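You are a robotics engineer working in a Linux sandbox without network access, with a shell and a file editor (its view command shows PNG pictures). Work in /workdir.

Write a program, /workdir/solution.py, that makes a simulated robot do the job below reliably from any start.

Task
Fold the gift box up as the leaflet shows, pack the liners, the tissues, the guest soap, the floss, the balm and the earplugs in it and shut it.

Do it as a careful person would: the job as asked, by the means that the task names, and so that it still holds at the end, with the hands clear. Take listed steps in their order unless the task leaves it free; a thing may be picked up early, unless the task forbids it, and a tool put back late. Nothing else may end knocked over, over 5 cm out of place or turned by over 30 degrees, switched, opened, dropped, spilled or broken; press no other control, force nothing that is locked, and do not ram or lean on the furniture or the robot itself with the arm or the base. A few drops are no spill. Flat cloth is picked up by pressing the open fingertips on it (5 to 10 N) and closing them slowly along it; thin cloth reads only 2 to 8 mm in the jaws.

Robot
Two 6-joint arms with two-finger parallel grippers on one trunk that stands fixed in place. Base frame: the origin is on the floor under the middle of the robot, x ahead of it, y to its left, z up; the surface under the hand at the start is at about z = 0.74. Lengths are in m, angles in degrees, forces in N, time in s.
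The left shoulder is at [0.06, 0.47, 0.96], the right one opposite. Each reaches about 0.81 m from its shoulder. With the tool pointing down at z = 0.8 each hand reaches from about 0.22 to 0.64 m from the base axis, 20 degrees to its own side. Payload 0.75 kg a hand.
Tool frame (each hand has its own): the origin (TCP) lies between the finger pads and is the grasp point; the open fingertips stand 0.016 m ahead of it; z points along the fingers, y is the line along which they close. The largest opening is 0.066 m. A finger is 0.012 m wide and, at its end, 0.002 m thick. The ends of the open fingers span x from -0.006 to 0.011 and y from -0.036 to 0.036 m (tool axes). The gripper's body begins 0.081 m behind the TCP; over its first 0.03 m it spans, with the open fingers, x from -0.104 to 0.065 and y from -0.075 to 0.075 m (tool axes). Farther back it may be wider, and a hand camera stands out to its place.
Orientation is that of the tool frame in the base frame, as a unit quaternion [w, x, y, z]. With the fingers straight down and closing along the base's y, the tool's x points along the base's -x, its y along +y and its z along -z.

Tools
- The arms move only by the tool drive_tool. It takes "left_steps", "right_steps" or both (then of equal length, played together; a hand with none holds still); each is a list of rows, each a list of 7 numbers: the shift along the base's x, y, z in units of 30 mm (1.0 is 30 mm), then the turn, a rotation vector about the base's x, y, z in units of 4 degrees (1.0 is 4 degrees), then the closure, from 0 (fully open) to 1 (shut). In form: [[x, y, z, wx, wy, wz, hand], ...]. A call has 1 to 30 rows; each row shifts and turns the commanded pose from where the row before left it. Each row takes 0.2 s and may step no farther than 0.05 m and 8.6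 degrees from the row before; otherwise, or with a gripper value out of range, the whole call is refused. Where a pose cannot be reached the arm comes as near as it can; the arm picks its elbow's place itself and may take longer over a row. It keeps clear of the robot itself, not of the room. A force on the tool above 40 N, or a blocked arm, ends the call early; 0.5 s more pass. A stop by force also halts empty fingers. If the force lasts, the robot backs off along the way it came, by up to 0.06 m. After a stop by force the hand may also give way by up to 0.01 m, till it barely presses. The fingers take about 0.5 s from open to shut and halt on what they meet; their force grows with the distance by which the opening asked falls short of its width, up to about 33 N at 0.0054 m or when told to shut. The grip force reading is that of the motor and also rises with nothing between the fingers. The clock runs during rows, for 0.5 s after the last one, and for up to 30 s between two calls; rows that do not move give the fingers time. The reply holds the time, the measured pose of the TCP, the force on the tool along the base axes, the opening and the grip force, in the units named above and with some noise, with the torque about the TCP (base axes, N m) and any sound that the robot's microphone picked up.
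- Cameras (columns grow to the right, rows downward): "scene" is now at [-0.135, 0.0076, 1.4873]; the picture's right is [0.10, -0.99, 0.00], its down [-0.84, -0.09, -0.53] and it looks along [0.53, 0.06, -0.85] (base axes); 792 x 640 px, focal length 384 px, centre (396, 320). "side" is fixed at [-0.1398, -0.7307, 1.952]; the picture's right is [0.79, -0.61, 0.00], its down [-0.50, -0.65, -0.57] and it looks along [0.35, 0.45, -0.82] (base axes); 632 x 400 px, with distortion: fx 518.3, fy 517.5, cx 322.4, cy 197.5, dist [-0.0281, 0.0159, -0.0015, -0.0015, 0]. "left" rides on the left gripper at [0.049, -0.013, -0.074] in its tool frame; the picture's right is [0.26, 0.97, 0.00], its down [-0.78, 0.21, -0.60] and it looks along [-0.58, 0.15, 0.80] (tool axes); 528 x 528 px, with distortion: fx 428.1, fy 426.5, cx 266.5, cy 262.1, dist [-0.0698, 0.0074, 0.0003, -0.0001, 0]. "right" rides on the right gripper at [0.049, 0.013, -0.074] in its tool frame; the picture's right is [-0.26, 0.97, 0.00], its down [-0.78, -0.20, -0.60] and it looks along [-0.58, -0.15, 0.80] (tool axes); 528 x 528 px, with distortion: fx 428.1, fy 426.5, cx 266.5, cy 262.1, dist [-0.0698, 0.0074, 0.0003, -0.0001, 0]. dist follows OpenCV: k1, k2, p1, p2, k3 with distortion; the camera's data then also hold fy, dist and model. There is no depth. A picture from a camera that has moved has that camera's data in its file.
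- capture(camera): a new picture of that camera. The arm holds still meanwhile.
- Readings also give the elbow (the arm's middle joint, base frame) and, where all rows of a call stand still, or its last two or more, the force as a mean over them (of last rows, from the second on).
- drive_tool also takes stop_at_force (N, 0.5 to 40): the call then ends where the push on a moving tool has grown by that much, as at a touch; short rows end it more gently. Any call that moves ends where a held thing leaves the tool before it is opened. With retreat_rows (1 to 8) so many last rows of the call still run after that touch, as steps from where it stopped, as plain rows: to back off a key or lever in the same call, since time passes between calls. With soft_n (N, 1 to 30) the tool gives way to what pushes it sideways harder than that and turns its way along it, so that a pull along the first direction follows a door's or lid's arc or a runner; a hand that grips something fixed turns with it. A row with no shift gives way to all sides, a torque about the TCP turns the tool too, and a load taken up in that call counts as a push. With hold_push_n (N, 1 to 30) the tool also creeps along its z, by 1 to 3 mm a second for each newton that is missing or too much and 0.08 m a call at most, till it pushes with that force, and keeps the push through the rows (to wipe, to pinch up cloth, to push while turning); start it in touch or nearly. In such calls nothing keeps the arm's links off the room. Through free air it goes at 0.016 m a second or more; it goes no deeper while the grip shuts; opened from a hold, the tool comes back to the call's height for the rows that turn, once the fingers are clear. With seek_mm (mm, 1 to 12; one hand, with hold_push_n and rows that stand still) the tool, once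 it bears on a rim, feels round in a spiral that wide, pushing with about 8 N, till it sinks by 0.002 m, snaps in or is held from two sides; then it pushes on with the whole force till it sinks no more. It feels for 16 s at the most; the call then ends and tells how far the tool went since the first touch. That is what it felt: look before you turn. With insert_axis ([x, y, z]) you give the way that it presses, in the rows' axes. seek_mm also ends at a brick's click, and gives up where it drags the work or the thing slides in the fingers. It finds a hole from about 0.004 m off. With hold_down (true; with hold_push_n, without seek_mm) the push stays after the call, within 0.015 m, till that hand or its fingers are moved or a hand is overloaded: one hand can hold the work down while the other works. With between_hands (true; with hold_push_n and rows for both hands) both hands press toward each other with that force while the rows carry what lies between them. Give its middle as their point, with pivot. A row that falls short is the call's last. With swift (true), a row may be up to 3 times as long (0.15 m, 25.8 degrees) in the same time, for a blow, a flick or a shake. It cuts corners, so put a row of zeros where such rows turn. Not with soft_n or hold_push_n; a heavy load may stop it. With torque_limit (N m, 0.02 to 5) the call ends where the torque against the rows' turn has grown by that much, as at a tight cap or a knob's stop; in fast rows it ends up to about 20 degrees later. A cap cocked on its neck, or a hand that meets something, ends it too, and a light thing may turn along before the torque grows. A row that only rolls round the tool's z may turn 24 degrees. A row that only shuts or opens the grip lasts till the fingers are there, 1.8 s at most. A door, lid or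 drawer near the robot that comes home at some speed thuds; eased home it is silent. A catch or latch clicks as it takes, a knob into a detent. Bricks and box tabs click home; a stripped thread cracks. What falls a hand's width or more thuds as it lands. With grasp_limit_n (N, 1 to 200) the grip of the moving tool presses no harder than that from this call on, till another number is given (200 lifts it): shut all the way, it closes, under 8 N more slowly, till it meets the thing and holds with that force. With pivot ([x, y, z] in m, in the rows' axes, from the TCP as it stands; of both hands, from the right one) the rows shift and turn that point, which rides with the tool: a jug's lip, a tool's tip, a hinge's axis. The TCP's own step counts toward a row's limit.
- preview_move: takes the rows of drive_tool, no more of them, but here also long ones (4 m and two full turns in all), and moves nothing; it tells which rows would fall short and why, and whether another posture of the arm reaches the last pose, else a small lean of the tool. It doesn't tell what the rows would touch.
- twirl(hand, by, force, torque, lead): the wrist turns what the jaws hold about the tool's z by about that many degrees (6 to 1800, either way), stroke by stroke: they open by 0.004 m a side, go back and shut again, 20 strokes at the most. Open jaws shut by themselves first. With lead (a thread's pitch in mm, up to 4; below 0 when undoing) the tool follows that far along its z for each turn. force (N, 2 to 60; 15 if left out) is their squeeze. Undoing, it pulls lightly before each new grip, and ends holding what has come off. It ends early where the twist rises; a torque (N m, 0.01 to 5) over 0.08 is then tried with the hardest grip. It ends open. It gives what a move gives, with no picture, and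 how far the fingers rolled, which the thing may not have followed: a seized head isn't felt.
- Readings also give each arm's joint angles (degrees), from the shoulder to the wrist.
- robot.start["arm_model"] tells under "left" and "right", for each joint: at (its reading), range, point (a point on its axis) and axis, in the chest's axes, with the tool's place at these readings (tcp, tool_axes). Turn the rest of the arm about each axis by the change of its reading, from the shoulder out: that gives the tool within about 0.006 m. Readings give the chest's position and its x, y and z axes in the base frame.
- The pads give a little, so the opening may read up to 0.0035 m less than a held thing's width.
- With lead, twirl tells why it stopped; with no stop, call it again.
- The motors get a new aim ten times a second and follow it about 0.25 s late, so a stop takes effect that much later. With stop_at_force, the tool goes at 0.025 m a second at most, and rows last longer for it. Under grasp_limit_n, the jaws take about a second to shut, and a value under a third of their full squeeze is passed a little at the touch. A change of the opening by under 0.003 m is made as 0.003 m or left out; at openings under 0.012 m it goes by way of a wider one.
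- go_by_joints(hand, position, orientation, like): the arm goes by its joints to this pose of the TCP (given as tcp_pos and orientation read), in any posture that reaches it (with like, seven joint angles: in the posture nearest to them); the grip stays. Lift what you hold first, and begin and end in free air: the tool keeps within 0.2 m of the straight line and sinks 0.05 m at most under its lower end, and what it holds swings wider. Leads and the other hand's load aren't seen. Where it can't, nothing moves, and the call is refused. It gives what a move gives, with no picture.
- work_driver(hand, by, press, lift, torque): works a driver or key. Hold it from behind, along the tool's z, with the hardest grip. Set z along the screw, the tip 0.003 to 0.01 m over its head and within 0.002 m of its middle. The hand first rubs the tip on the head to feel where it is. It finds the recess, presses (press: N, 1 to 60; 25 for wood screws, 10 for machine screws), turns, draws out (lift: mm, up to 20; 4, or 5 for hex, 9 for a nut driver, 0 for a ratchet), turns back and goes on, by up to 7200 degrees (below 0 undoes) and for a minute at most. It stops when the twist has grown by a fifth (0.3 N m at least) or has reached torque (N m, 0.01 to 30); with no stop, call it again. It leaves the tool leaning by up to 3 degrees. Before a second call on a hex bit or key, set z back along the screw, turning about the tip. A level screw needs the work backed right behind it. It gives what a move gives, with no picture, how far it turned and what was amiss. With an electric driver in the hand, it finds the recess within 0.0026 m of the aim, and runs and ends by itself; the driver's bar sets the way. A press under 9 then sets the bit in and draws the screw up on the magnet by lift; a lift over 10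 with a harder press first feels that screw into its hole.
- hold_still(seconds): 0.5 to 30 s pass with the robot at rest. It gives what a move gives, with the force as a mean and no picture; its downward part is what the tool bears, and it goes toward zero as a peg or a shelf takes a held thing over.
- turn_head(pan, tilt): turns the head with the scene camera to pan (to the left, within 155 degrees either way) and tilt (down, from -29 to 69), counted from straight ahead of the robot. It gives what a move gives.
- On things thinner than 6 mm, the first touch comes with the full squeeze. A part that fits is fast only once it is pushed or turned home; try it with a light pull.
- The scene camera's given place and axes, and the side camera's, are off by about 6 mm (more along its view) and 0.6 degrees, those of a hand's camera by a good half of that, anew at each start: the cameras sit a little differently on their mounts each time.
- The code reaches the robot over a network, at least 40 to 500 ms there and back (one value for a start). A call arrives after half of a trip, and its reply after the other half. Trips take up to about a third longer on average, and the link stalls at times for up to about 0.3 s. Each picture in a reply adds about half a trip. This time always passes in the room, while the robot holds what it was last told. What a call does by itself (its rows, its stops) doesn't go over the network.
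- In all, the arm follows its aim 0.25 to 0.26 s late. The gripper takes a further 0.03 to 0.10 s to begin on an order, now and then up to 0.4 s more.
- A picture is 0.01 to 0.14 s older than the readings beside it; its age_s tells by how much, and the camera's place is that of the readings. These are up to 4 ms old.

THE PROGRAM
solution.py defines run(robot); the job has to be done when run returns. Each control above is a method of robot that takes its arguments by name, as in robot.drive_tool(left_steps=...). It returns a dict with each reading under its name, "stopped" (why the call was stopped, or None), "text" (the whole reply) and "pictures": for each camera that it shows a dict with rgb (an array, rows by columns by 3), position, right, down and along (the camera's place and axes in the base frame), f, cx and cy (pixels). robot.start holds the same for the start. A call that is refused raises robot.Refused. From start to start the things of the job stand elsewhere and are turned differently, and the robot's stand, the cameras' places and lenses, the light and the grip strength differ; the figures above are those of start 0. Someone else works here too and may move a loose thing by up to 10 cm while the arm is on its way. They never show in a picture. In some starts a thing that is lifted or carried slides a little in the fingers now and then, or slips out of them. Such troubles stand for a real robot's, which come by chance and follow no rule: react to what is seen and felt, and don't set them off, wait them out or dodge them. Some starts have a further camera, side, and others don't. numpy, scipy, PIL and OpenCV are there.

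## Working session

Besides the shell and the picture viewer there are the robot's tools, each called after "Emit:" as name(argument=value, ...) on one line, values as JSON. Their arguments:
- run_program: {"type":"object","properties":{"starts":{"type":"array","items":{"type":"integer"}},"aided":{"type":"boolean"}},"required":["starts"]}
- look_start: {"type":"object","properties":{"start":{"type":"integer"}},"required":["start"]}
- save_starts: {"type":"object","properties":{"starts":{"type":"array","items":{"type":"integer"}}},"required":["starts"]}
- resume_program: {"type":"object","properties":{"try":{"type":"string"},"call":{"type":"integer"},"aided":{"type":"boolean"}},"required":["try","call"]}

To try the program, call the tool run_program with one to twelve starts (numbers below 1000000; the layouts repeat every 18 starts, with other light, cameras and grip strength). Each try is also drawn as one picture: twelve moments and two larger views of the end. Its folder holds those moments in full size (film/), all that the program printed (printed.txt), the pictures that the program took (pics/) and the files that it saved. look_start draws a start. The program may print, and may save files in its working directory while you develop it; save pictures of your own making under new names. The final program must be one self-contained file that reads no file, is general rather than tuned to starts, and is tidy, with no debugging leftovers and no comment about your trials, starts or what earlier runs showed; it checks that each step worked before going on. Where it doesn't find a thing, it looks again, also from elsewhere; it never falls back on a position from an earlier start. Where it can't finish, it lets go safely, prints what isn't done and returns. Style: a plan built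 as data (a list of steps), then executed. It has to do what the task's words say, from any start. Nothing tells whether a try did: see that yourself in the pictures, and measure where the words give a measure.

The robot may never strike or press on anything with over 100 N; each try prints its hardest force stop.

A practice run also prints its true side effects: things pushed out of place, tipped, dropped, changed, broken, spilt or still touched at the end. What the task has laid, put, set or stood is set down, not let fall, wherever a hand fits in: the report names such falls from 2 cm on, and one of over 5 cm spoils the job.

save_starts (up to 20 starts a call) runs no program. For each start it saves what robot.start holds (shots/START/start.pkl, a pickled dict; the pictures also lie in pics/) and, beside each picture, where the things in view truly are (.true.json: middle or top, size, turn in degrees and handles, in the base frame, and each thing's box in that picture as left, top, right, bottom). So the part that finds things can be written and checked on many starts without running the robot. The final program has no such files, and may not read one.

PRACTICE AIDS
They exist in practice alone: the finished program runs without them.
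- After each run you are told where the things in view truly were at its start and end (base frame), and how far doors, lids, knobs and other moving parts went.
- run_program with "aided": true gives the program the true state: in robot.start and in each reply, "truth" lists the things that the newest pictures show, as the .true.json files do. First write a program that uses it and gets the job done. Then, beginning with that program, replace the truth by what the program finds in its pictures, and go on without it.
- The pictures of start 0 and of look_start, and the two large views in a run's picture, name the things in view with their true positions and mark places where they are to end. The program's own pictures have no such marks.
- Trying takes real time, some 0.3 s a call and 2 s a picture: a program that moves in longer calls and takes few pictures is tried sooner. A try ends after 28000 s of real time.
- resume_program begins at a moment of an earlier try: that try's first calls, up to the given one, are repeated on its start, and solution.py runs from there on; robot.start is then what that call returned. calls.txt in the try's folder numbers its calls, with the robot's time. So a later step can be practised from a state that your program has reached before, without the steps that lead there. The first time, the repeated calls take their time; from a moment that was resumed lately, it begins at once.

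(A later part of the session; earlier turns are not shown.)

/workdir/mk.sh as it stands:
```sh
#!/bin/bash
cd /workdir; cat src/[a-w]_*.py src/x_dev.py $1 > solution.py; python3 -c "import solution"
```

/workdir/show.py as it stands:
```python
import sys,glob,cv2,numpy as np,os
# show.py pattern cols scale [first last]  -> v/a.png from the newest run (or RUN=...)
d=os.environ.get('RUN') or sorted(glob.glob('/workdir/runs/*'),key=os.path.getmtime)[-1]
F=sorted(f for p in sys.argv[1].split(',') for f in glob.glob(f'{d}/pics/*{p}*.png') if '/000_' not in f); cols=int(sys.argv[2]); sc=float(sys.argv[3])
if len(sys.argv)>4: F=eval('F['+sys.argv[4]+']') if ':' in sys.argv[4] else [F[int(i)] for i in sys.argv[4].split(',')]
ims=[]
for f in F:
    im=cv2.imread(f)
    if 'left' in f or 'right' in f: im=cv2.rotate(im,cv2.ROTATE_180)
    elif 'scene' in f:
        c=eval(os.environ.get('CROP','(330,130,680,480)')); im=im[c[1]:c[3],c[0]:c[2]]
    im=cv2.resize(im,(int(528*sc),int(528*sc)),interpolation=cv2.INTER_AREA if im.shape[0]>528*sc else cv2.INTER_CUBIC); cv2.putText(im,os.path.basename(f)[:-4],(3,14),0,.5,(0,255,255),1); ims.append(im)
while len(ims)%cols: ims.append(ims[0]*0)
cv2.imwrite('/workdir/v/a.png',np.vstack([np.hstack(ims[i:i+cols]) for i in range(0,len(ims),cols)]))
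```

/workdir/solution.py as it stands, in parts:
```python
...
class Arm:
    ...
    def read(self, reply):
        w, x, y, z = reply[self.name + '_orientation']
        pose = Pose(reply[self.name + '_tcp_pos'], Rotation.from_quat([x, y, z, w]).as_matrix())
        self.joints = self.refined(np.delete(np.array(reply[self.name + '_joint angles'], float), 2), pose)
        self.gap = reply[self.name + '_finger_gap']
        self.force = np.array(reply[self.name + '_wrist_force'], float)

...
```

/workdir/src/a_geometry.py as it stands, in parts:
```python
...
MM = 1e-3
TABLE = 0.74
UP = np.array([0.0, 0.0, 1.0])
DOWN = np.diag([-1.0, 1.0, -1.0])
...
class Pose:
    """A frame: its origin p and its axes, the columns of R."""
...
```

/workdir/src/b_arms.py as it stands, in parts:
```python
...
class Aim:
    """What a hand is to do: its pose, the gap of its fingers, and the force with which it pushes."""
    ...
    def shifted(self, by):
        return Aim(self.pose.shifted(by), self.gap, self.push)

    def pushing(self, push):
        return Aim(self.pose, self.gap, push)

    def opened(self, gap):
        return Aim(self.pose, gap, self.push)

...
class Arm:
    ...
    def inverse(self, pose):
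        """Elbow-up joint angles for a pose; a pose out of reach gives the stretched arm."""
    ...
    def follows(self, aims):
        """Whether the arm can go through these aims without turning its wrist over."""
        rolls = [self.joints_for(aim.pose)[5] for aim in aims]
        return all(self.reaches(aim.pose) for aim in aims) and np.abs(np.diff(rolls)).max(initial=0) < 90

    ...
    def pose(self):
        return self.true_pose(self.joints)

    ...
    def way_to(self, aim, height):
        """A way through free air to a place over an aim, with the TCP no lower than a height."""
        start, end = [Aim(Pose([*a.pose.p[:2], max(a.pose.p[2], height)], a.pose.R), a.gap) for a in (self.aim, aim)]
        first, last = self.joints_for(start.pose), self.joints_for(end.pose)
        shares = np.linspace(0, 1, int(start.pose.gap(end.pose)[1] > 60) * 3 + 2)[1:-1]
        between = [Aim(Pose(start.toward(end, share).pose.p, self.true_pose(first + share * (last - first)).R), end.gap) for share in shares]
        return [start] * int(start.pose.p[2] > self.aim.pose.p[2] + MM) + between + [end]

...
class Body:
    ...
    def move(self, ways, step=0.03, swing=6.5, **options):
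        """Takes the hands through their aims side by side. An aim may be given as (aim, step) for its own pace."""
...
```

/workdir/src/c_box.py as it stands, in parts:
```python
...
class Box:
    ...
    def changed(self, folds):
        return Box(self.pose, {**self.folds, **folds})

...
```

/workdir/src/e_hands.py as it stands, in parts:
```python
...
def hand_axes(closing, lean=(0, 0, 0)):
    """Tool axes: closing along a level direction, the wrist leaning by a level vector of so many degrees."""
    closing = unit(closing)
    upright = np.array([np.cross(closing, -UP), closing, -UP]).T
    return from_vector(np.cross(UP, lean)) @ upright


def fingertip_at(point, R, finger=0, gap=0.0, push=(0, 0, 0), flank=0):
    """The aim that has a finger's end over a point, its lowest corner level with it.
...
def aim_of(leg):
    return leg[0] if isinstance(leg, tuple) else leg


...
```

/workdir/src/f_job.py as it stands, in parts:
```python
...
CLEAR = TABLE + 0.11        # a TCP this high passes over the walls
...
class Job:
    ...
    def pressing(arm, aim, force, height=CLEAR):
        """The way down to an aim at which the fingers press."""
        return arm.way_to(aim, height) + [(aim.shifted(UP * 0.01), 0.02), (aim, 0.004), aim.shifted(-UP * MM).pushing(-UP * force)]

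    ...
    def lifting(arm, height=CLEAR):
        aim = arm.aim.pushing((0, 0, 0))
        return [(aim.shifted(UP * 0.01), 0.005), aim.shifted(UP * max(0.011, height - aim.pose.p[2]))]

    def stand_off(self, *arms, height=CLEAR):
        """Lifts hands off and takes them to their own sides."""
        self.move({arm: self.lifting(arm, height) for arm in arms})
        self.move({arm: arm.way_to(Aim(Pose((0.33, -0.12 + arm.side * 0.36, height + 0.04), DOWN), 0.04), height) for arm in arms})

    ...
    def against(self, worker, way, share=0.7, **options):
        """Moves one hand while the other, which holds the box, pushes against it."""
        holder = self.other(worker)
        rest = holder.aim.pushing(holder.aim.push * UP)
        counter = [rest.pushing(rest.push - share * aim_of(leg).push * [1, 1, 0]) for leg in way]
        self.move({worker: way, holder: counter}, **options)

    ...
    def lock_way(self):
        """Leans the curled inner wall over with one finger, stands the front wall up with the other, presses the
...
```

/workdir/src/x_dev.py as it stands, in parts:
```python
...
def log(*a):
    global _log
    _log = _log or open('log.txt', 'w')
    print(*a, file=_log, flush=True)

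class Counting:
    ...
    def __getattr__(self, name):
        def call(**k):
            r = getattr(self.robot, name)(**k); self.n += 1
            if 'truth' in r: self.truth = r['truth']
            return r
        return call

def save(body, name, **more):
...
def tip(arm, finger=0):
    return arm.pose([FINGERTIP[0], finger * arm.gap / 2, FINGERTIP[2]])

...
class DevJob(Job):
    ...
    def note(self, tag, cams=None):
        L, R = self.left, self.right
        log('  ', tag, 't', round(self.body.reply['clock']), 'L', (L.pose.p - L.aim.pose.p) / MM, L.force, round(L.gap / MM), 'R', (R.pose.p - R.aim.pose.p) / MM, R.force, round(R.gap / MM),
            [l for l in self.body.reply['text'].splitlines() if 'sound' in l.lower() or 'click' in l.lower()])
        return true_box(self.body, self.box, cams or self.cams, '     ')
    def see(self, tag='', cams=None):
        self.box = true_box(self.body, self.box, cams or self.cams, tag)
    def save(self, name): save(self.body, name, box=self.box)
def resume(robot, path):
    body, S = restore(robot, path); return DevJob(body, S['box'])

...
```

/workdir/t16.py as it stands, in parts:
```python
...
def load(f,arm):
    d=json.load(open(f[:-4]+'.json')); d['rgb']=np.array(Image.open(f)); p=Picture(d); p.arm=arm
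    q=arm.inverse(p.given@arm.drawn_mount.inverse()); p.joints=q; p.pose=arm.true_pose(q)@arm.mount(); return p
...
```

View /workdir/runs/053_start16/film.png

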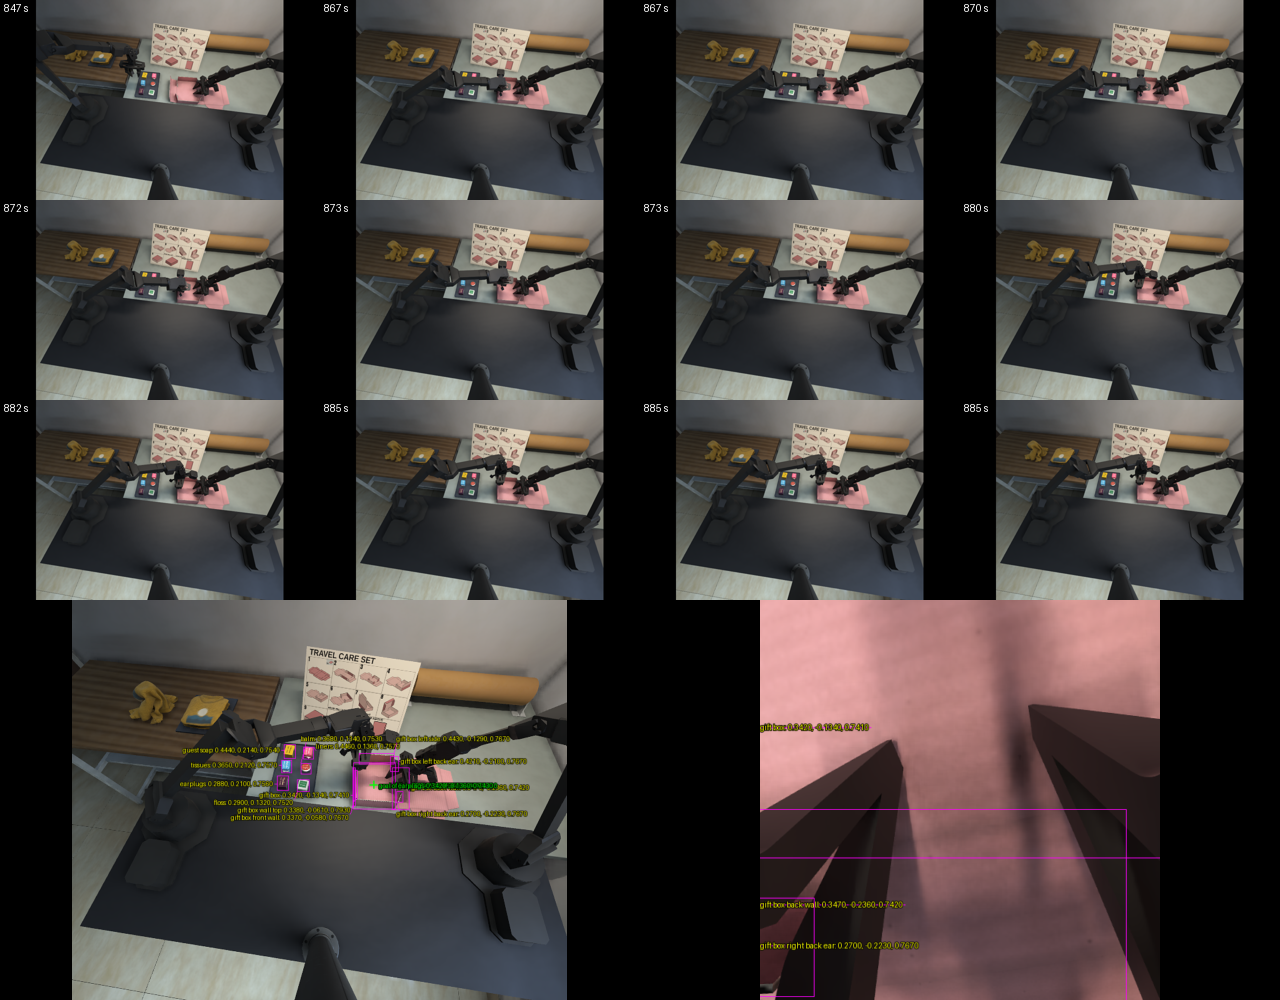

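View /workdir/start0/pics/000_scene.png

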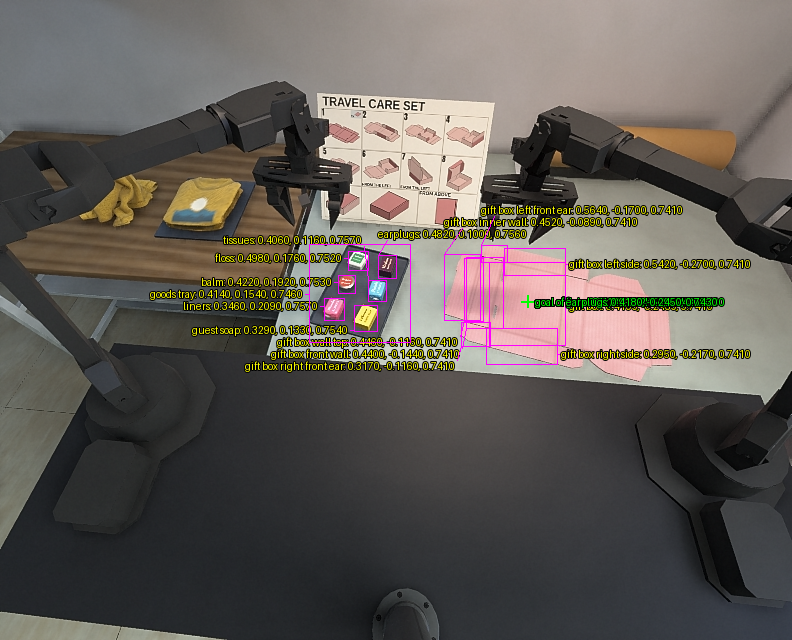

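```bash
cd /workdir; ls v; ls runs | head -30; cat start0/pics/000_scene.true.json 2>/dev/null | head -50; ls shots/16 shots/16/pics
```

```text
a.png
b.png
002_start0
003_start13
003_start16
003_start6
004_start16
005_start16
005_start17
005_start8
006_start16
007_start16
008_start16
009_start16
010_start16
011_start16
012_start16
013_start16
014_start16
015_start16
016_start16
017_start16
018_start16
019_start16
020_start16
021_start16
022_start16
023_start16
024_start16
025_start16
026_start16
027_start16
shots/16:
pics
start.pkl

shots/16/pics:
000_left.json
000_left.png
000_left.true.json
000_right.json
000_right.png
000_right.true.json
000_scene.json
000_scene.png
000_scene.true.json
000_side.json
000_side.png
000_side.true.json
```

```bash
cd /workdir; python3 -c "
import json
for t in json.load(open('shots/16/pics/000_scene.true.json')): print(t)
" | cut -c1-400; ls runs/002_start0/pics | head -40
```

```text
time_s
things
000_left.json
000_left.png
000_right.json
000_right.png
000_scene.json
000_scene.png
000_side.json
000_side.png
002_left.json
002_left.png
004_left.json
004_left.png
007_left.json
007_left.png
009_left.json
009_left.png
011_left.json
011_left.png
014_left.json
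014_left.png
016_left.json
016_left.png
020_right.json
020_right.png
022_right.json
022_right.png
024_right.json
024_right.png
029_right.json
029_right.png
031_right.json
031_right.png
033_scene.json
033_scene.png
```

```bash
cd /workdir; python3 -c "
import json
for t in json.load(open('shots/16/pics/000_scene.true.json'))['things']: print(t)
" | cut -c1-500; RUN=runs/002_start0 python3 show.py left,right 4 0.6
```

```text
{'name': 'gift box', 'centre': [0.339, -0.138, 0.741], 'size': [0.203, 0.153, 0.003], 'yaw': -178.0, 'tilt': 0, 'foot_top_z': [0.74, 0.743], 'box': [450, 258, 517, 336]}
{'name': 'liners', 'centre': [0.446, 0.136, 0.757], 'size': [0.046, 0.035, 0.025], 'yaw': -178.0, 'tilt': 0, 'foot_top_z': [0.744, 0.769], 'box': [370, 235, 386, 254]}
{'name': 'gift box inside', 'top': [0.339, -0.139, 0.743], 'size': [0.176, 0.116], 'yaw': -178.0}
{'name': 'tissues', 'centre': [0.365, 0.212, 0.757], 'size': [0.046, 0.035, 0.025], 'yaw': -174.0, 'tilt': 0, 'foot_top_z': [0.744, 0.769], 'box': [335, 256, 351, 276]}
{'name': 'guest soap', 'centre': [0.444, 0.214, 0.754], 'size': [0.05, 0.036, 0.02], 'yaw': 178.0, 'tilt': 0, 'foot_top_z': [0.744, 0.764], 'box': [339, 231, 357, 253]}
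{'name': 'floss', 'centre': [0.29, 0.132, 0.752], 'size': [0.04, 0.044, 0.017], 'yaw': 87.0, 'tilt': 0, 'foot_top_z': [0.744, 0.761], 'box': [360, 287, 379, 307]}
{'name': 'balm', 'centre': [0.368, 0.134, 0.753], 'size': [0.041, 0.041, 0.019], 'yaw': 102.0, 'tilt': 0, 'foot_top_z': [0.744, 0.763], 'box': [365, 261, 382, 278]}
{'name': 'earplugs', 'centre': [0.288, 0.21, 0.756], 'size': [0.048, 0.034, 0.024], 'yaw': -176.0, 'tilt': 0, 'foot_top_z': [0.744, 0.768], 'box': [328, 281, 346, 304]}
{'name': 'gift box front wall', 'centre': [0.336, -0.036, 0.741], 'moves': 'turns', 'axis': [1.0, 0.03, 0.0], 'pivot': [0.337, -0.061, 0.741], 'now': -0.0, 'shut_open': [90.0, 0.0], 'box': [428, 256, 453, 329]}
{'name': 'gift box wall top', 'centre': [0.336, -0.008, 0.741], 'moves': 'turns', 'axis': [1.0, 0.03, 0.0], 'pivot': [0.336, -0.011, 0.741], 'now': -0.0, 'shut_open': [90.0, 0.0], 'box': [425, 257, 433, 326]}
{'name': 'gift box inner wall', 'centre': [0.335, 0.02, 0.741], 'handles': [[0.334, 0.037, 0.741]], 'moves': 'turns', 'axis': [1.0, 0.03, 0.0], 'pivot': [0.336, -0.004, 0.741], 'now': -0.0, 'shut_open': [90.0, 0.0], 'box': [404, 256, 430, 326]}
{'name': 'gift box left front ear', 'centre': [0.463, -0.032, 0.741], 'handles': [[0.452, -0.009, 0.741]], 'moves': 'turns', 'axis': [1.0, 0.03, 0.0], 'pivot': [0.464, -0.061, 0.741], 'now': -0.0, 'shut_open': [90.0, 0.0], 'box': [431, 242, 454, 257]}
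{'name': 'goods tray', 'centre': [0.367, 0.173, 0.746], 'size': [0.17, 0.25, 0.012], 'yaw': 92.0, 'tilt': 0, 'foot_top_z': [0.74, 0.752], 'box': [315, 228, 397, 317]}
{'name': 'gift box right front ear', 'centre': [0.21, -0.039, 0.741], 'handles': [[0.214, -0.016, 0.741]], 'moves': 'turns', 'axis': [1.0, 0.03, 0.0], 'pivot': [0.21, -0.068, 0.741], 'now': -0.0, 'shut_open': [90.0, 0.0], 'box': [425, 328, 451, 334]}
{'name': 'gift box left side', 'centre': [0.466, -0.134, 0.741], 'moves': 'turns', 'axis': [0.03, -1.0, 0.0], 'pivot': [0.441, -0.135, 0.741], 'now': 0.0, 'shut_open': [90.0, 0.0], 'box': [454, 243, 512, 263]}
{'name': 'gift box right side', 'centre': [0.213, -0.141, 0.741], 'moves': 'turns', 'axis': [-0.03, 1.0, 0.0], 'pivot': [0.238, -0.141, 0.741], 'now': 0.0, 'shut_open': [90.0, 0.0], 'box': [451, 329, 516, 342]}
```

View /workdir/v/a.png

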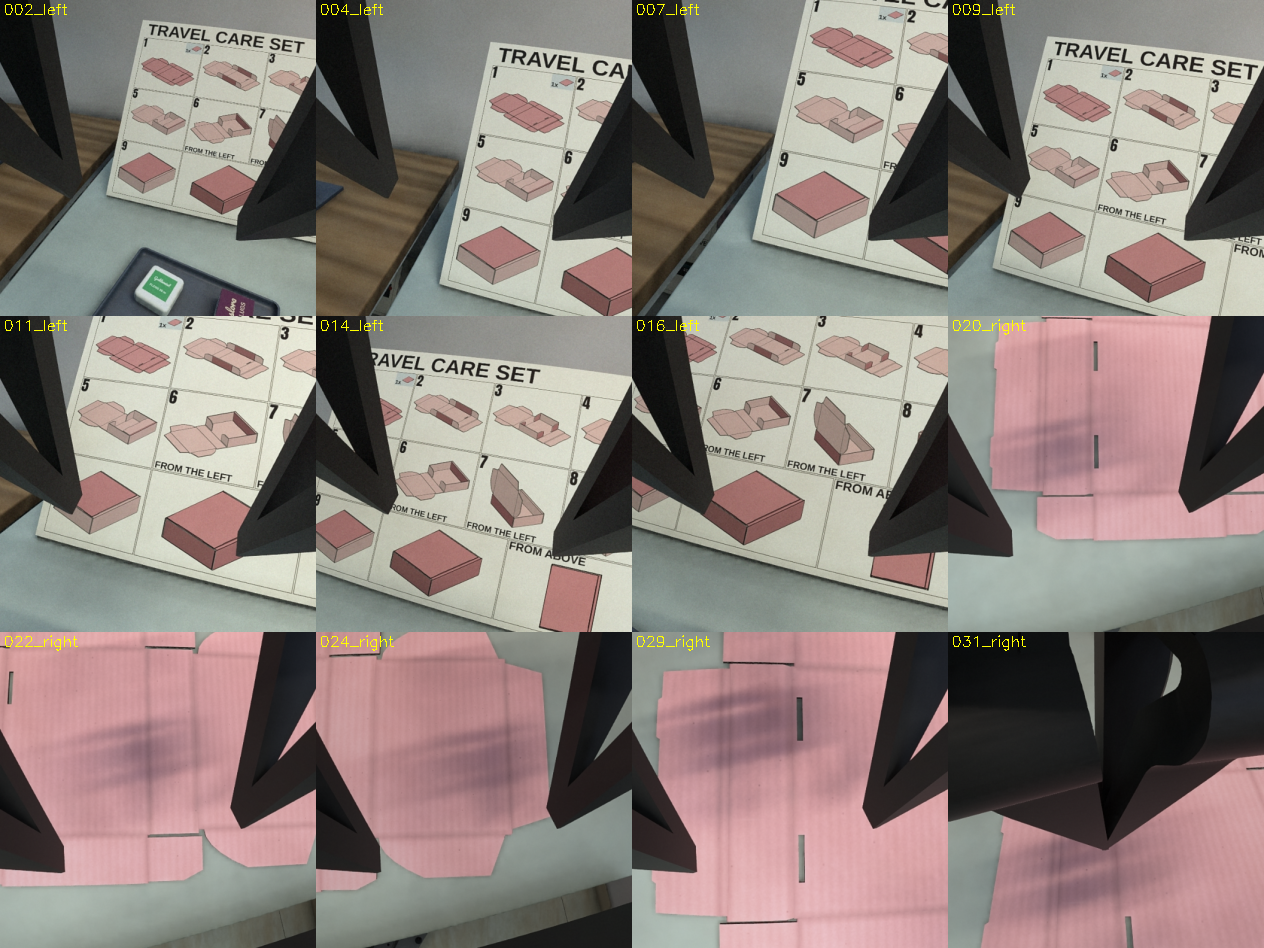

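```bash
cd /workdir; python3 - <<'E'
s=open('src/x_dev.py').read()
s=s.replace("""            if 'truth' in r: self.truth = r['truth']
""","""            if 'truth' in r: self.truth = r['truth']
            odd = [l for l in r.get('text', '').splitlines() if not re.match(r'(clock|left_|right_|chest|head pan)', l)]
            if odd and name != 'capture': log('   #%d %s:' % (self.n, name), ' | '.join(odd)[:300])
""")
open('src/x_dev.py','w').write(s)
E
tail -25 runs/052_start16/solution.py; cat runs/052_start16/log.txt
```

```text
            pickle.dump(WR, open('wr.pkl', 'wb'))
    def note(self, tag, cams=None):
        L, R = self.left, self.right
        log('  ', tag, 't', round(self.body.reply['clock']), 'L', (L.pose.p - L.aim.pose.p) / MM, L.force, round(L.gap / MM), 'R', (R.pose.p - R.aim.pose.p) / MM, R.force, round(R.gap / MM),
            [l for l in self.body.reply['text'].splitlines() if 'sound' in l.lower() or 'click' in l.lower()])
        return true_box(self.body, self.box, cams or self.cams, '     ')
    def see(self, tag='', cams=None):
        self.box = true_box(self.body, self.box, cams or self.cams, tag)
    def save(self, name): save(self.body, name, box=self.box)
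def resume(robot, path):
    body, S = restore(robot, path); return DevJob(body, S['box'])

def errs(j): log('   err', *[(a.pose.p - a.aim.pose.p) / MM for a in (j.left, j.right)])
def run(robot):
    j=resume(robot,'051_start16/C'); L,R=j.left,j.right
    j.cams=('scene',); j.box=j.box.changed({'rim':59,'inner':1}); j.see('begin')
    w=j.lock_way()
    j.move({L:L.way_to(aim_of(w[0]),TABLE+.1)})
    def n(t):
        j.note(t); log('      tipA',j.box.pose.inverse()(tip(L,-1))/MM, j.body.reply['text'].splitlines()[-1])
    j.against(L,w[:8]); c=j.body.robot.n
    j.against(L,w[8:-1]); log(j.body.robot.n-c,'calls'); n('pinch')
    j.move({L:[L.aim]*15}); n('wait')
    j.move({L:[L.aim]*15}); n('wait')
    j.save('pinched')
begin call 290 box [ 341.  -134.7] 2.9 tilt 0 {'back ear+': 75.9, 'back ear-': 66.5, 'side+': 87.6, 'side-': 83.6, 'front ear+': 81.0, 'front': 17.9}
1 calls
   pinch t 860 L [-3.   1.   0.3] [-2.2  4.2  8.1] 8 R [ 4.7 -0.5  0.4] [-4.1 -4.6 19.8] 40 []
      call 294 box [ 341.1 -134.6] 3.2 tilt 0 {'front': 89.9, 'inner': 109.2, 'rim': 71.0, 'front ear-': 89.6, 'back ear+': 75.3, 'front ear+': 89.6, 'back ear-': 66.5}
      tipA [-2.8 71.6  8.5] head pan, tilt: [7.7, 62.0]
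   wait t 863 L [-2.8  1.1  0.3] [-0.3 -1.8  6.8] 8 R [ 4.6 -0.4  0.4] [-5.9 -4.4 21.2] 40 []
      call 296 box [ 341.1 -134.6] 3.2 tilt 0 {'front': 89.9, 'inner': 108.9, 'rim': 71.3, 'front ear-': 89.6, 'back ear+': 75.3, 'front ear+': 89.6, 'back ear-': 66.5}
      tipA [-2.7 71.8  8.4] head pan, tilt: [7.7, 62.0]
   wait t 867 L [-2.8  1.1  0.2] [-0.7 -0.7  7.1] 8 R [ 4.8 -0.4  0.2] [-4.8 -3.7 21. ] 40 []
      call 298 box [ 341.1 -134.6] 3.2 tilt 0 {'front': 89.9, 'inner': 108.8, 'rim': 71.4, 'front ear-': 89.6, 'back ear+': 75.3, 'front ear+': 89.6, 'back ear-': 66.5}
      tipA [-2.7 71.8  8.4] head pan, tilt: [7.7, 62.0]
saved pinched at call 298
```

```bash
cd /workdir; cat > exp.py <<'E'
def run(robot):
    j=resume(robot,'051_start16/C'); L,R=j.left,j.right
    j.cams=('scene',); j.box=j.box.changed({'rim':59,'inner':1}); j.see('begin')
    w=j.lock_way()
    j.move({L:L.way_to(aim_of(w[0]),TABLE+.1)})
    def n(t):
        j.note(t); log('      tipA',j.box.pose.inverse()(tip(L,-1))/MM)
    j.against(L,w[:8])
    j.against(L,w[8:-1]); log(j.body.reply['text']); n('pinch')
    a=L.aim.pushing((0,0,0))
    j.move({L:[a.pushing(-UP*15)]*6}); n('down15')
    j.move({L:[a.pushing(-UP*25)]*6}); n('down25')
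    j.move({L:[a.opened(.012)]*8}); n('12')
    j.move({L:[a.opened(.03)]*5}); n('30')
    j.move({L:[a.opened(.03).shifted(UP*.07)]}); j.see('up',('scene','left')); j.save('up')
    B=j.box.pose
    for y in (.0695,.067):
        p=fingertip_at(B([0,y,.055]),hand_axes(B.R[:,0],B.R[:,1]*8),gap=.03)
        j.move({L:j.pressing(L,p,12,TABLE+.08)+[p.shifted(-UP*.002).pushing(-UP*12)]*4}); n('press')
        j.move({L:[p.shifted(-UP*.002).pushing(-UP*25)]*6}); n('press')
        j.move({L:j.lifting(L)}); j.see('end',('scene','left'))
    j.stand_off(L,R); j.see('off'); j.save('locked')
E
./mk.sh exp.py
```

```text
(no output)
```

Emit:
resume_program(try="051_start16", call=289, aided=true)

```text
start 16: the program crashed; ended at 866 s after 10 calls; force stops 1, the hardest at 40 N; side effects: care box is still touched; care box left back ear is still touched; picture: runs/054_start16/film.png
truly, at the start (base frame, m): gift box middle [0.339, -0.138, 0.741], turned -178.0 degrees; liners middle [0.446, 0.136, 0.757], turned -178.0 degrees; gift box inside top [0.339, -0.139, 0.743], turned -178.0 degrees; tissues middle [0.365, 0.212, 0.757], turned -174.0 degrees; guest soap middle [0.444, 0.214, 0.754], turned 178.0 degrees; floss middle [0.29, 0.132, 0.752], turned 87.0 degrees; balm middle [0.368, 0.134, 0.753], turned 102.0 degrees; earplugs middle [0.288, 0.21, 0.756], turned -176.0 degrees; gift box front wall middle [0.336, -0.036, 0.741], turned to -0.0 degrees (shut 90.0, open 0.0); gift box wall top middle [0.336, -0.008, 0.741], turned to -0.0 degrees (shut 90.0, open 0.0); gift box inner wall middle [0.335, 0.02, 0.741], turned to -0.0 degrees (shut 90.0, open 0.0); gift box left front ear middle [0.463, -0.032, 0.741], turned to -0.0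 degrees (shut 90.0, open 0.0); goods tray middle [0.367, 0.173, 0.746], turned 92.0 degrees; gift box right front ear middle [0.21, -0.039, 0.741], turned to -0.0 degrees (shut 90.0, open 0.0); gift box left side middle [0.466, -0.134, 0.741], turned to 0.0 degrees (shut 90.0, open 0.0); gift box right side middle [0.213, -0.141, 0.741], turned to 0.0 degrees (shut 90.0, open 0.0)
truly, at the end (base frame, m): gift box middle [0.342, -0.134, 0.741], turned -177.0 degrees; liners middle [0.446, 0.136, 0.757], turned -178.0 degrees; gift box inside top [0.342, -0.136, 0.743], turned -177.0 degrees; tissues middle [0.365, 0.212, 0.757], turned -174.0 degrees; guest soap middle [0.444, 0.214, 0.754], turned 178.0 degrees; floss middle [0.29, 0.132, 0.752], turned 87.0 degrees; balm middle [0.368, 0.134, 0.753], turned 102.0 degrees; earplugs middle [0.288, 0.21, 0.756], turned -176.0 degrees; gift box front wall middle [0.337, -0.058, 0.767], turned to 89.5 degrees (shut 90.0, open 0.0); gift box inner wall middle [0.338, -0.065, 0.768], turned to 98.6 degrees (shut 90.0, open 0.0); gift box wall top middle [0.337, -0.061, 0.792], turned to 80.5 degrees (shut 90.0, open 0.0); gift box back wall middle [0.347, -0.236, 0.742], turned to 0.2 degrees (shut 90.0, open 0.0); gift box right front ear middle [0.265, -0.065, 0.767], turned to 89.6 degrees (shut 90.0, open 0.0); gift box left back ear middle [0.421, -0.211, 0.767], turned to 75.2 degrees (shut 90.0, open 0.0); gift box left front ear middle [0.41, -0.057, 0.767], turned to 89.6 degrees (shut 90.0, open 0.0); gift box right back ear middle [0.27, -0.223, 0.767], turned to 66.5 degrees (shut 90.0, open 0.0)
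truly, parts that move: gift box front wall turns from 90 (shut) to 0 (open) degrees: -0 at the start, -0 to 89.9 on the way, 89.5 at the end; gift box wall top turns from 90 (shut) to 0 (open) degrees: -0 at the start, -0 to 95.2 on the way, 80.5 at the end; gift box inner wall turns from 90 (shut) to 0 (open) degrees: -0 at the start, -0 to 109 on the way, 98.6 at the end; gift box left front ear turns from 90 (shut) to 0 (open) degrees: -0 at the start, -0 to 89.6 on the way, 89.6 at the end; gift box right front ear turns from 90 (shut) to 0 (open) degrees: -0 at the start, -0 to 89.6 on the way, 89.6 at the end; gift box left side turns from 90 (shut) to 0 (open) degrees: 0 at the start, 0 to 87.6 on the way, 87.6 at the end; gift box right side turns from 90 (shut) to 0 (open) degrees: 0 at the start, 0 to 83.6 on the way, 83.6 at the end; gift box back wall turns from 90 (shut) to 0 (open) degrees: 0.2 at the start, 0.2 to 0.2 on the way, 0.2 at the end
Traceback (most recent call last):
  File "solution.py", line 1135, in run
    j.move({L:[a.opened(.012)]*8}); n('12')
    ~~~~~~^^^^^^^^^^^^^^^^^^^^^^^^
  File "solution.py", line 1105, in move
    try: self.body.move(ways, **o)
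         ~~~~~~~~~~~~~~^^^^^^^^^^^
  File "solution.py", line 325, in move
    stages = self.play(stages, options)
  File "solution.py", line 344, in play
    raise Trouble('an arm was stopped: ' + why)
<run_path>.Trouble: an arm was stopped: stopped in row 2 (left hand): the force on the tool passed its limit at 40 N (the readings are from after the stop); the commanded pose is now the measured one
```

```bash
cd /workdir; ./lg
```

```text
begin call 290 box [ 341.  -134.7] 2.9 tilt 0 {'back ear+': 75.9, 'back ear-': 66.5, 'side+': 87.6, 'side-': 83.6, 'front ear+': 81.0, 'front': 17.9}
   #291 drive_tool: left joints allow a turn about the tool's z of: [120.0, -230.0]
   #292 drive_tool: left joints allow a turn about the tool's z of: [120.0, -230.0] | right joints allow a turn about the tool's z of: [110.0, -230.0]
   #293 drive_tool: left joints allow a turn about the tool's z of: [250.0, -90.0] | right joints allow a turn about the tool's z of: [110.0, -230.0]
clock: 859.7
left_tcp_pos: [0.3329, -0.0547, 0.7662]
left_orientation: [0.133, -0.063, 0.989, -0.012]
left_wrist_force: [-4.5, 10.8, 8.3]
left_mean force: [-2.56, 6.78, 6.07]
left_moment: [-0.13, -0.18, 0.02]
left_finger_gap: 0.0082
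left_grasp_force: 27.7
left_joint angles: [67.2, 58.7, 0.0, 52.0, -15.6, 63.7, 80.7]
left_elbow: [0.171, 0.205, 1.065]
right_tcp_pos: [0.3515, -0.2019, 0.758]
right_orientation: [-0.153, 0.661, 0.712, 0.18]
right_wrist_force: [-4.7, -3.7, 20.3]
right_mean force: [-4.76, -3.6, 20.3]
right_moment: [0.06, 0.05, -0.03]
right_finger_gap: 0.0397
right_grasp_force: 0.0
right_joint angles: [31.5, 27.7, 0.0, 123.3, 61.8, 25.7, 61.2]
right_elbow: [0.224, -0.37, 1.1981]
left joints allow a turn about the tool's z of: [250.0, -90.0]
right joints allow a turn about the tool's z of: [110.0, -230.0]
chest position: [-0.0004, 0.0003, 0.9599]
chest axes: [[1.0, 0.0, 0.0004], [0.0, 1.0, -0.0002], [-0.0004, 0.0002, 1.0]]
head pan, tilt: [7.7, 62.0]
   pinch t 860 L [-2.3  1.   1.6] [-4.5 10.8  8.3] 8 R [ 4.7 -0.5  0.4] [-4.7 -3.7 20.3] 40 []
      call 294 box [ 341.1 -134.6] 3.2 tilt 0 {'front': 89.9, 'inner': 109.0, 'rim': 71.1, 'front ear-': 89.6, 'back ear+': 75.2, 'front ear+': 89.6, 'back ear-': 66.5}
      tipA [-2.1 71.6  9.8]
   #295 drive_tool: left joints allow a turn about the tool's z of: [250.0, -90.0]
   down15 t 862 L [-2.2  0.9  1.1] [-6.9 15.  18.5] 8 R [ 4.8 -0.3  0.4] [-4.2 -4.7 20.5] 40 []
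      call 296 box [ 341.1 -134.6] 3.2 tilt 0 {'front': 89.9, 'inner': 107.9, 'rim': 72.3, 'front ear-': 89.6, 'back ear+': 75.2, 'front ear+': 89.6, 'back ear-': 66.5}
      tipA [-2.  71.6  9.3]
   #297 drive_tool: left joints allow a turn about the tool's z of: [250.0, -90.0]
   down25 t 865 L [-1.9  0.6  0.7] [ 0.7 -0.6 24.5] 8 R [ 4.9 -0.3  0.4] [-5.3 -3.3 21.2] 40 []
      call 298 box [ 341.1 -134.7] 3.2 tilt 0 {'front': 89.8, 'inner': 104.5, 'rim': 75.8, 'front ear-': 89.6, 'back ear+': 75.2, 'front ear+': 89.6, 'back ear-': 66.5}
      tipA [-1.7 71.3  8.9]
   #299 drive_tool: left joints allow a turn about the tool's z of: [250.0, -90.0] | heard: click, click | stops so far: 1, the hardest at 40 N | stopped in row 2 (left hand): the force on the tool passed its limit at 40 N (the readings are from after the stop); the commanded pose is now the measured one
   STOP stopped in row 2 (left hand): the force on the tool passed its limit at 40 N (the readings are from after the stop); the commanded pose is now the mea
```

```bash
cd /workdir; sed -i "s/(clock|left_|right_|chest|head pan)/(clock|left|right|chest|head pan|stops so far)/" src/x_dev.py; cat > exp.py <<'E'
def run(robot):
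    j=resume(robot,'053_start16/up'); L,R=j.left,j.right
    j.cams=('scene',); j.see('begin')
    def n(t):
        j.note(t); log('      tip',j.box.pose.inverse()(tip(R))/MM)
    j.move({L:L.way_to(Aim(Pose((0.33, .24, 0.89), DOWN), 0.04),CLEAR),R:j.lifting(R)}); j.see('off')
    B=j.box.pose
    for y in (.0705,):
        p=fingertip_at(B([0,y,.055]),hand_axes(B.R[:,0],-B.R[:,1]*18),gap=.05)
        if not R.follows([R.aim,p]): p=fingertip_at(B([0,y,.055]),hand_axes(-B.R[:,0],-B.R[:,1]*18),gap=.05)
        j.move({R:j.pressing(R,p,6,TABLE+.08)+[p.shifted(-UP*.002).pushing(-UP*6)]*4}); n('press6')
        for f in (12,18,25):
            j.move({R:[p.shifted(-UP*.002).pushing(-UP*f)]*6}); n('press%d'%f)
        j.move({R:j.lifting(R)}); j.see('end',('scene','right'))
    j.stand_off(R); j.see('off'); j.save('locked')
E
./mk.sh exp.py
```

```text
(no output)
```

Emit:
resume_program(try="053_start16", call=305, aided=true)

```text
start 16: the program ran to its end; ended at 897 s after 17 calls; force stops 0; side effects: none; picture: runs/055_start16/film.png
truly, at the start (base frame, m): gift box middle [0.339, -0.138, 0.741], turned -178.0 degrees; liners middle [0.446, 0.136, 0.757], turned -178.0 degrees; gift box inside top [0.339, -0.139, 0.743], turned -178.0 degrees; tissues middle [0.365, 0.212, 0.757], turned -174.0 degrees; guest soap middle [0.444, 0.214, 0.754], turned 178.0 degrees; floss middle [0.29, 0.132, 0.752], turned 87.0 degrees; balm middle [0.368, 0.134, 0.753], turned 102.0 degrees; earplugs middle [0.288, 0.21, 0.756], turned -176.0 degrees; gift box front wall middle [0.336, -0.036, 0.741], turned to -0.0 degrees (shut 90.0, open 0.0); gift box wall top middle [0.336, -0.008, 0.741], turned to -0.0 degrees (shut 90.0, open 0.0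); gift box inner wall middle [0.335, 0.02, 0.741], turned to -0.0 degrees (shut 90.0, open 0.0); gift box left front ear middle [0.463, -0.032, 0.741], turned to -0.0 degrees (shut 90.0, open 0.0); goods tray middle [0.367, 0.173, 0.746], turned 92.0 degrees; gift box right front ear middle [0.21, -0.039, 0.741], turned to -0.0 degrees (shut 90.0, open 0.0); gift box left side middle [0.466, -0.134, 0.741], turned to 0.0 degrees (shut 90.0, open 0.0); gift box right side middle [0.213, -0.141, 0.741], turned to 0.0 degrees (shut 90.0, open 0.0)
truly, at the end (base frame, m): gift box middle [0.339, -0.138, 0.741], turned -177.0 degrees; liners middle [0.446, 0.136, 0.757], turned -178.0 degrees; gift box inside top [0.339, -0.139, 0.743], turned -177.0 degrees; tissues middle [0.365, 0.212, 0.757], turned -174.0 degrees; guest soap middle [0.444, 0.214, 0.754], turned 178.0 degrees; floss middle [0.29, 0.132, 0.752], turned 87.0 degrees; balm middle [0.368, 0.134, 0.753], turned 102.0 degrees; earplugs middle [0.288, 0.21, 0.756], turned -176.0 degrees; gift box lid flap middle [0.355, -0.427, 0.742], turned to 0.2 degrees (shut 90.0, open 0.0); goods tray middle [0.367, 0.173, 0.746], turned 92.0 degrees; gift box lid middle [0.35, -0.336, 0.741], turned to 0.0 degrees (shut 90.0, open 0.0); gift box right lid wing middle [0.234, -0.345, 0.742], turned to 0.2 degrees (shut 90.0, open 0.0); gift box left lid wing middle [0.466, -0.332, 0.742], turned to 0.1 degrees (shut 90.0, open 0.0); gift box back wall middle [0.345, -0.239, 0.741], turned to -0.0 degrees (shut 90.0, open 0.0); gift box right back ear middle [0.268, -0.226, 0.767], turned to 66.5 degrees (shut 90.0, open 0.0); gift box left back ear middle [0.418, -0.214, 0.767], turned to 75.2 degrees (shut 90.0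, open 0.0)
truly, parts that move: gift box front wall turns from 90 (shut) to 0 (open) degrees: -0 at the start, -0 to 89.9 on the way, 89.7 at the end; gift box wall top turns from 90 (shut) to 0 (open) degrees: -0 at the start, -0 to 71.4 on the way, 70.2 at the end; gift box inner wall turns from 90 (shut) to 0 (open) degrees: -0 at the start, -0 to 108.9 on the way, 107.5 at the end; gift box left front ear turns from 90 (shut) to 0 (open) degrees: -0 at the start, -0 to -0 on the way, -0 at the end; gift box right front ear turns from 90 (shut) to 0 (open) degrees: -0 at the start, -0 to -0 on the way, -0 at the end; gift box left side turns from 90 (shut) to 0 (open) degrees: 0 at the start, 0 to 89.1 on the way, 89 at the end; gift box right side turns from 90 (shut) to 0 (open) degrees: 0 at the start, 0 to 89.3 on the way, 89.2 at the end; gift box back wall turns from 90 (shut) to 0 (open) degrees: 0.2 at the start, 0 to 0.2 on the way, -0 at the end
```

```bash
cd /workdir; ./lg
```

```text
begin call 306 box [ 341.5 -134.3] 3.2 tilt 0 {'rim': 69.6, 'inner': 108.7, 'front': 89.8, 'back ear+': 75.3, 'back ear-': 66.5, 'side+': 89.1, 'side-': 89.2}
off call 308 box [ 339.1 -137.2] 3.3 tilt 0 {'back ear+': 75.2, 'back ear-': 66.5, 'side+': 89.1, 'rim': 69.8, 'side-': 89.2, 'inner': 108.5, 'front': 89.8}
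   press6 t 882 L [-4.6  1.3 -1.9] [ 5.8 -5.6 -2.9] 40 R [-0.1 -1.4 -1.6] [-3.5 -4.8  7.5] 50 []
      call 310 box [ 339.1 -137.2] 3.3 tilt 0 {'rim': 70.0, 'inner': 108.2, 'front': 89.7, 'side+': 89.1, 'side-': 89.2, 'back ear+': 75.2, 'back ear-': 66.5}
      tip [-0.2 69.1 52.9]
   press12 t 884 L [-4.8  1.5 -1.8] [ 5.7 -5.5 -2.4] 40 R [-0.  -1.2 -1.7] [-3.  -3.9 13.7] 50 []
      call 312 box [ 339.1 -137. ] 3.3 tilt 0 {'rim': 70.1, 'inner': 107.9, 'front': 89.7, 'side+': 89.1, 'side-': 89.2, 'back ear+': 75.2, 'back ear-': 66.5}
      tip [-0.1 69.3 52.7]
   press18 t 886 L [-5.   1.7 -1.7] [ 5.5 -4.6 -2.5] 40 R [-0.  -1.3 -1.8] [-1.3 -2.7 17. ] 50 []
      call 314 box [ 339.1 -137. ] 3.3 tilt 0 {'rim': 70.3, 'inner': 107.6, 'front': 89.7, 'side+': 89.0, 'side-': 89.2, 'back ear+': 75.2, 'back ear-': 66.5}
      tip [-0.1 69.2 52.7]
   press25 t 888 L [-5.   1.7 -1.5] [ 4.6 -5.1 -2.2] 40 R [ 0.1 -1.4 -2. ] [-1.9 -4.5 25.2] 50 []
      call 316 box [ 339.1 -137. ] 3.3 tilt 0 {'rim': 70.4, 'inner': 107.3, 'front': 89.7, 'side+': 89.0, 'side-': 89.2, 'back ear+': 75.2, 'back ear-': 66.5}
      tip [-0.  69.1 52.5]
end call 319 box [ 338.9 -137.7] 3.1 tilt 0 {'rim': 70.2, 'inner': 107.5, 'front': 89.7, 'side+': 89.0, 'side-': 89.2, 'back ear+': 75.2, 'back ear-': 66.5}
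off call 322 box [ 339.1 -137.5] 3.2 tilt 0 {'back ear-': 66.5, 'back ear+': 75.2}
saved locked at call 322
```

```bash
cd /workdir; cat > exp.py <<'E'
def run(robot):
    j=resume(robot,'055_start16/locked'); L,R=j.left,j.right
    j.cams=('scene',); j.see('begin')
    def n(t):
        j.note(t); log('      tip',j.box.pose.inverse()(tip(L))/MM, j.body.reply['left_grasp_force'])
    B=j.box.pose
    Rr=hand_axes(B.R[:,1],-B.R[:,0]*20)
    for N in (9,14):
        p=fingertip_at(B([0,.073,.022]),Rr,gap=.035)
        j.move({L:L.way_to(p,CLEAR)+[(p,.02)]}); n('at')
        j.move({L:[p.opened(0)]*8},grasp_limit_n=N); n('pinch')
        for f in (10,16,22,28):
            j.move({L:[p.opened(0).pushing(-UP*f)]*4}); n('down%d'%f)
        q=Aim(L.pose,0)
        j.move({L:[q]*2+[q.opened(.035)]*4+[q.opened(.035).shifted(UP*.07)]}); n('up')
        if j.note('x').folds['rim']>77: break
    j.move({L:[L.aim]},grasp_limit_n=200)
    j.see('up',('scene','left'))
    j.stand_off(L); j.see('off'); j.save('locked')
E
./mk.sh exp.py
```

```text
(no output)
```

Emit:
resume_program(try="055_start16", call=322, aided=true)

```text
start 16: the program ran to its end; ended at 923 s after 22 calls; force stops 0; side effects: none; picture: runs/056_start16/film.png
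truly, at the start (base frame, m): gift box middle [0.339, -0.138, 0.741], turned -178.0 degrees; liners middle [0.446, 0.136, 0.757], turned -178.0 degrees; gift box inside top [0.339, -0.139, 0.743], turned -178.0 degrees; tissues middle [0.365, 0.212, 0.757], turned -174.0 degrees; guest soap middle [0.444, 0.214, 0.754], turned 178.0 degrees; floss middle [0.29, 0.132, 0.752], turned 87.0 degrees; balm middle [0.368, 0.134, 0.753], turned 102.0 degrees; earplugs middle [0.288, 0.21, 0.756], turned -176.0 degrees; gift box front wall middle [0.336, -0.036, 0.741], turned to -0.0 degrees (shut 90.0, open 0.0); gift box wall top middle [0.336, -0.008, 0.741], turned to -0.0 degrees (shut 90.0, open 0.0); gift box inner wall middle [0.335, 0.02, 0.741], turned to -0.0 degrees (shut 90.0, open 0.0); gift box left front ear middle [0.463, -0.032, 0.741], turned to -0.0 degrees (shut 90.0, open 0.0); goods tray middle [0.367, 0.173, 0.746], turned 92.0 degrees; gift box right front ear middle [0.21, -0.039, 0.741], turned to -0.0 degrees (shut 90.0, open 0.0); gift box left side middle [0.466, -0.134, 0.741], turned to 0.0 degrees (shut 90.0, open 0.0); gift box right side middle [0.213, -0.141, 0.741], turned to 0.0 degrees (shut 90.0, open 0.0)
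truly, at the end (base frame, m): gift box middle [0.337, -0.142, 0.741], turned -177.0 degrees; liners middle [0.446, 0.136, 0.757], turned -178.0 degrees; gift box inside top [0.337, -0.143, 0.743], turned -177.0 degrees; tissues middle [0.365, 0.212, 0.757], turned -174.0 degrees; guest soap middle [0.444, 0.214, 0.754], turned 178.0 degrees; floss middle [0.29, 0.132, 0.752], turned 87.0 degrees; balm middle [0.368, 0.134, 0.753], turned 102.0 degrees; earplugs middle [0.288, 0.21, 0.756], turned -176.0 degrees; gift box lid flap middle [0.354, -0.432, 0.742], turned to 0.2 degrees (shut 90.0, open 0.0); goods tray middle [0.367, 0.173, 0.746], turned 92.0 degrees; gift box lid middle [0.348, -0.34, 0.741], turned to -0.0 degrees (shut 90.0, open 0.0); gift box right lid wing middle [0.233, -0.35, 0.742], turned to 0.4 degrees (shut 90.0, open 0.0); gift box left lid wing middle [0.465, -0.336, 0.742], turned to 0.1 degrees (shut 90.0, open 0.0); gift box back wall middle [0.343, -0.243, 0.742], turned to 0.0 degrees (shut 90.0, open 0.0); gift box right back ear middle [0.266, -0.231, 0.767], turned to 66.3 degrees (shut 90.0, open 0.0); gift box left back ear middle [0.416, -0.218, 0.767], turned to 75.1 degrees (shut 90.0, open 0.0)
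truly, parts that move: gift box front wall turns from 90 (shut) to 0 (open) degrees: -0 at the start, -0 to 89.9 on the way, 89.5 at the end; gift box wall top turns from 90 (shut) to 0 (open) degrees: -0 at the start, -0 to 80.2 on the way, 80.2 at the end; gift box inner wall turns from 90 (shut) to 0 (open) degrees: -0 at the start, -0 to 109.1 on the way, 98.9 at the end; gift box left front ear turns from 90 (shut) to 0 (open) degrees: -0 at the start, -0 to -0 on the way, -0 at the end; gift box right front ear turns from 90 (shut) to 0 (open) degrees: -0 at the start, -0 to -0 on the way, -0 at the end; gift box left side turns from 90 (shut) to 0 (open) degrees: 0 at the start, 0 to 89.1 on the way, 89 at the end; gift box right side turns from 90 (shut) to 0 (open) degrees: 0 at the start, 0 to 89.2 on the way, 89.1 at the end; gift box back wall turns from 90 (shut) to 0 (open) degrees: 0.2 at the start, 0 to 0.2 on the way, 0 at the end
```

```bash
cd /workdir; ./lg
```

```text
begin call 323 box [ 339.1 -137.5] 3.2 tilt 0 {'back ear-': 66.5, 'back ear+': 75.2}
   at t 901 L [-3.8  2.1 -2. ] [-1.8  4.7  3. ] 35 R [ 3.5 -2.8  1.2] [-7.6  1.1 -1.3] 40 []
      call 325 box [ 338.9 -137.5] 3.2 tilt 0 {'inner': 107.5, 'front': 89.7, 'rim': 70.2, 'side-': 89.2, 'side+': 89.0, 'back ear+': 75.2, 'back ear-': 66.5}
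      tip [-3.7 75.5 21.7] 0.1
   pinch t 905 L [-4.6  2.4 -5.3] [-5.2 15.6  1.8] 10 R [ 4.3 -3.1  1.6] [-5.4  0.9 -0.4] 40 []
      call 327 box [ 338.9 -137. ] 3.2 tilt 0 {'inner': 108.7, 'front': 89.8, 'rim': 69.6, 'side-': 89.1, 'side+': 89.0, 'back ear+': 75.2, 'back ear-': 66.5}
      tip [-4.4 75.8 18.4] 10.2
   down10 t 907 L [-4.6  2.3 -5.7] [ 3.1 -9.1 13. ] 10 R [ 4.5 -3.1  1.7] [-4.8  0.8 -0.2] 40 []
      call 329 box [ 338.5 -136.9] 3.3 tilt 0 {'inner': 108.8, 'front': 89.8, 'rim': 69.6, 'side-': 89.1, 'side+': 89.0, 'back ear+': 75.2, 'back ear-': 66.5}
      tip [-4.4 75.7 18. ] 10.0
   down16 t 909 L [-4.4  2.4 -6.9] [ 1.3 -5.1 15.6] 10 R [ 4.7 -3.2  1.8] [-4.4  0.3  0.2] 40 []
      call 331 box [ 338.5 -136.9] 3.3 tilt 0 {'inner': 108.8, 'front': 89.8, 'rim': 69.6, 'side-': 89.1, 'side+': 89.0, 'back ear+': 75.2, 'back ear-': 66.5}
      tip [-4.2 75.8 16.8] 10.1
   down22 t 911 L [-4.7  2.5 -8.2] [ 2.2 -7.5 17.6] 10 R [ 4.8 -3.2  1.8] [-4.1  1.   0.9] 40 []
      call 333 box [ 338.5 -136.9] 3.3 tilt 0 {'inner': 109.0, 'front': 89.8, 'rim': 69.6, 'side-': 89.1, 'side+': 89.0, 'back ear+': 75.2, 'back ear-': 66.5}
      tip [-4.5 75.9 15.5] 10.7
   down28 t 912 L [ -5.4   3.4 -13.3] [ 3.5 -9.3 18.3] 10 R [ 4.9 -3.5  2. ] [-4.1  0.   0.1] 40 []
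      call 335 box [ 338.1 -135.7] 3.3 tilt 0 {'inner': 109.1, 'front': 89.9, 'rim': 69.5, 'side-': 89.1, 'side+': 89.0, 'back ear+': 75.2, 'back ear-': 66.5}
      tip [-5.1 76.9 10.4] 11.5
   #336 drive_tool: heard: click, click
   up t 917 L [-1.4 -0.2  1.4] [-0.9  0.  -5.2] 35 R [ 5.1 -3.5  2. ] [-2.8  0.6  0.7] 40 ['heard: click, click']
      call 337 box [ 337.  -141.8] 3.4 tilt 0 {'rim': 80.2, 'inner': 98.9, 'front': 89.5, 'side-': 89.1, 'side+': 89.0, 'back ear+': 75.1, 'back ear-': 66.3}
      tip [-6.6 76.9 81.7] 0.1
   x t 917 L [-1.4 -0.2  1.4] [-0.9  0.  -5.2] 35 R [ 5.1 -3.5  2. ] [-2.8  0.6  0.7] 40 ['heard: click, click']
      call 338 box [ 337.  -141.8] 3.4 tilt 0 {'rim': 80.2, 'inner': 98.9, 'front': 89.5, 'side-': 89.1, 'side+': 89.0, 'back ear+': 75.1, 'back ear-': 66.3}
up call 341 box [ 337.  -141.8] 3.4 tilt 0 {'rim': 80.2, 'inner': 98.9, 'front': 89.5, 'side-': 89.1, 'side+': 89.0, 'back ear+': 75.1, 'back ear-': 66.3}
off call 344 box [ 337.  -141.6] 3.3 tilt 0 {'back ear-': 66.3, 'back ear+': 75.1}
saved locked at call 344
```

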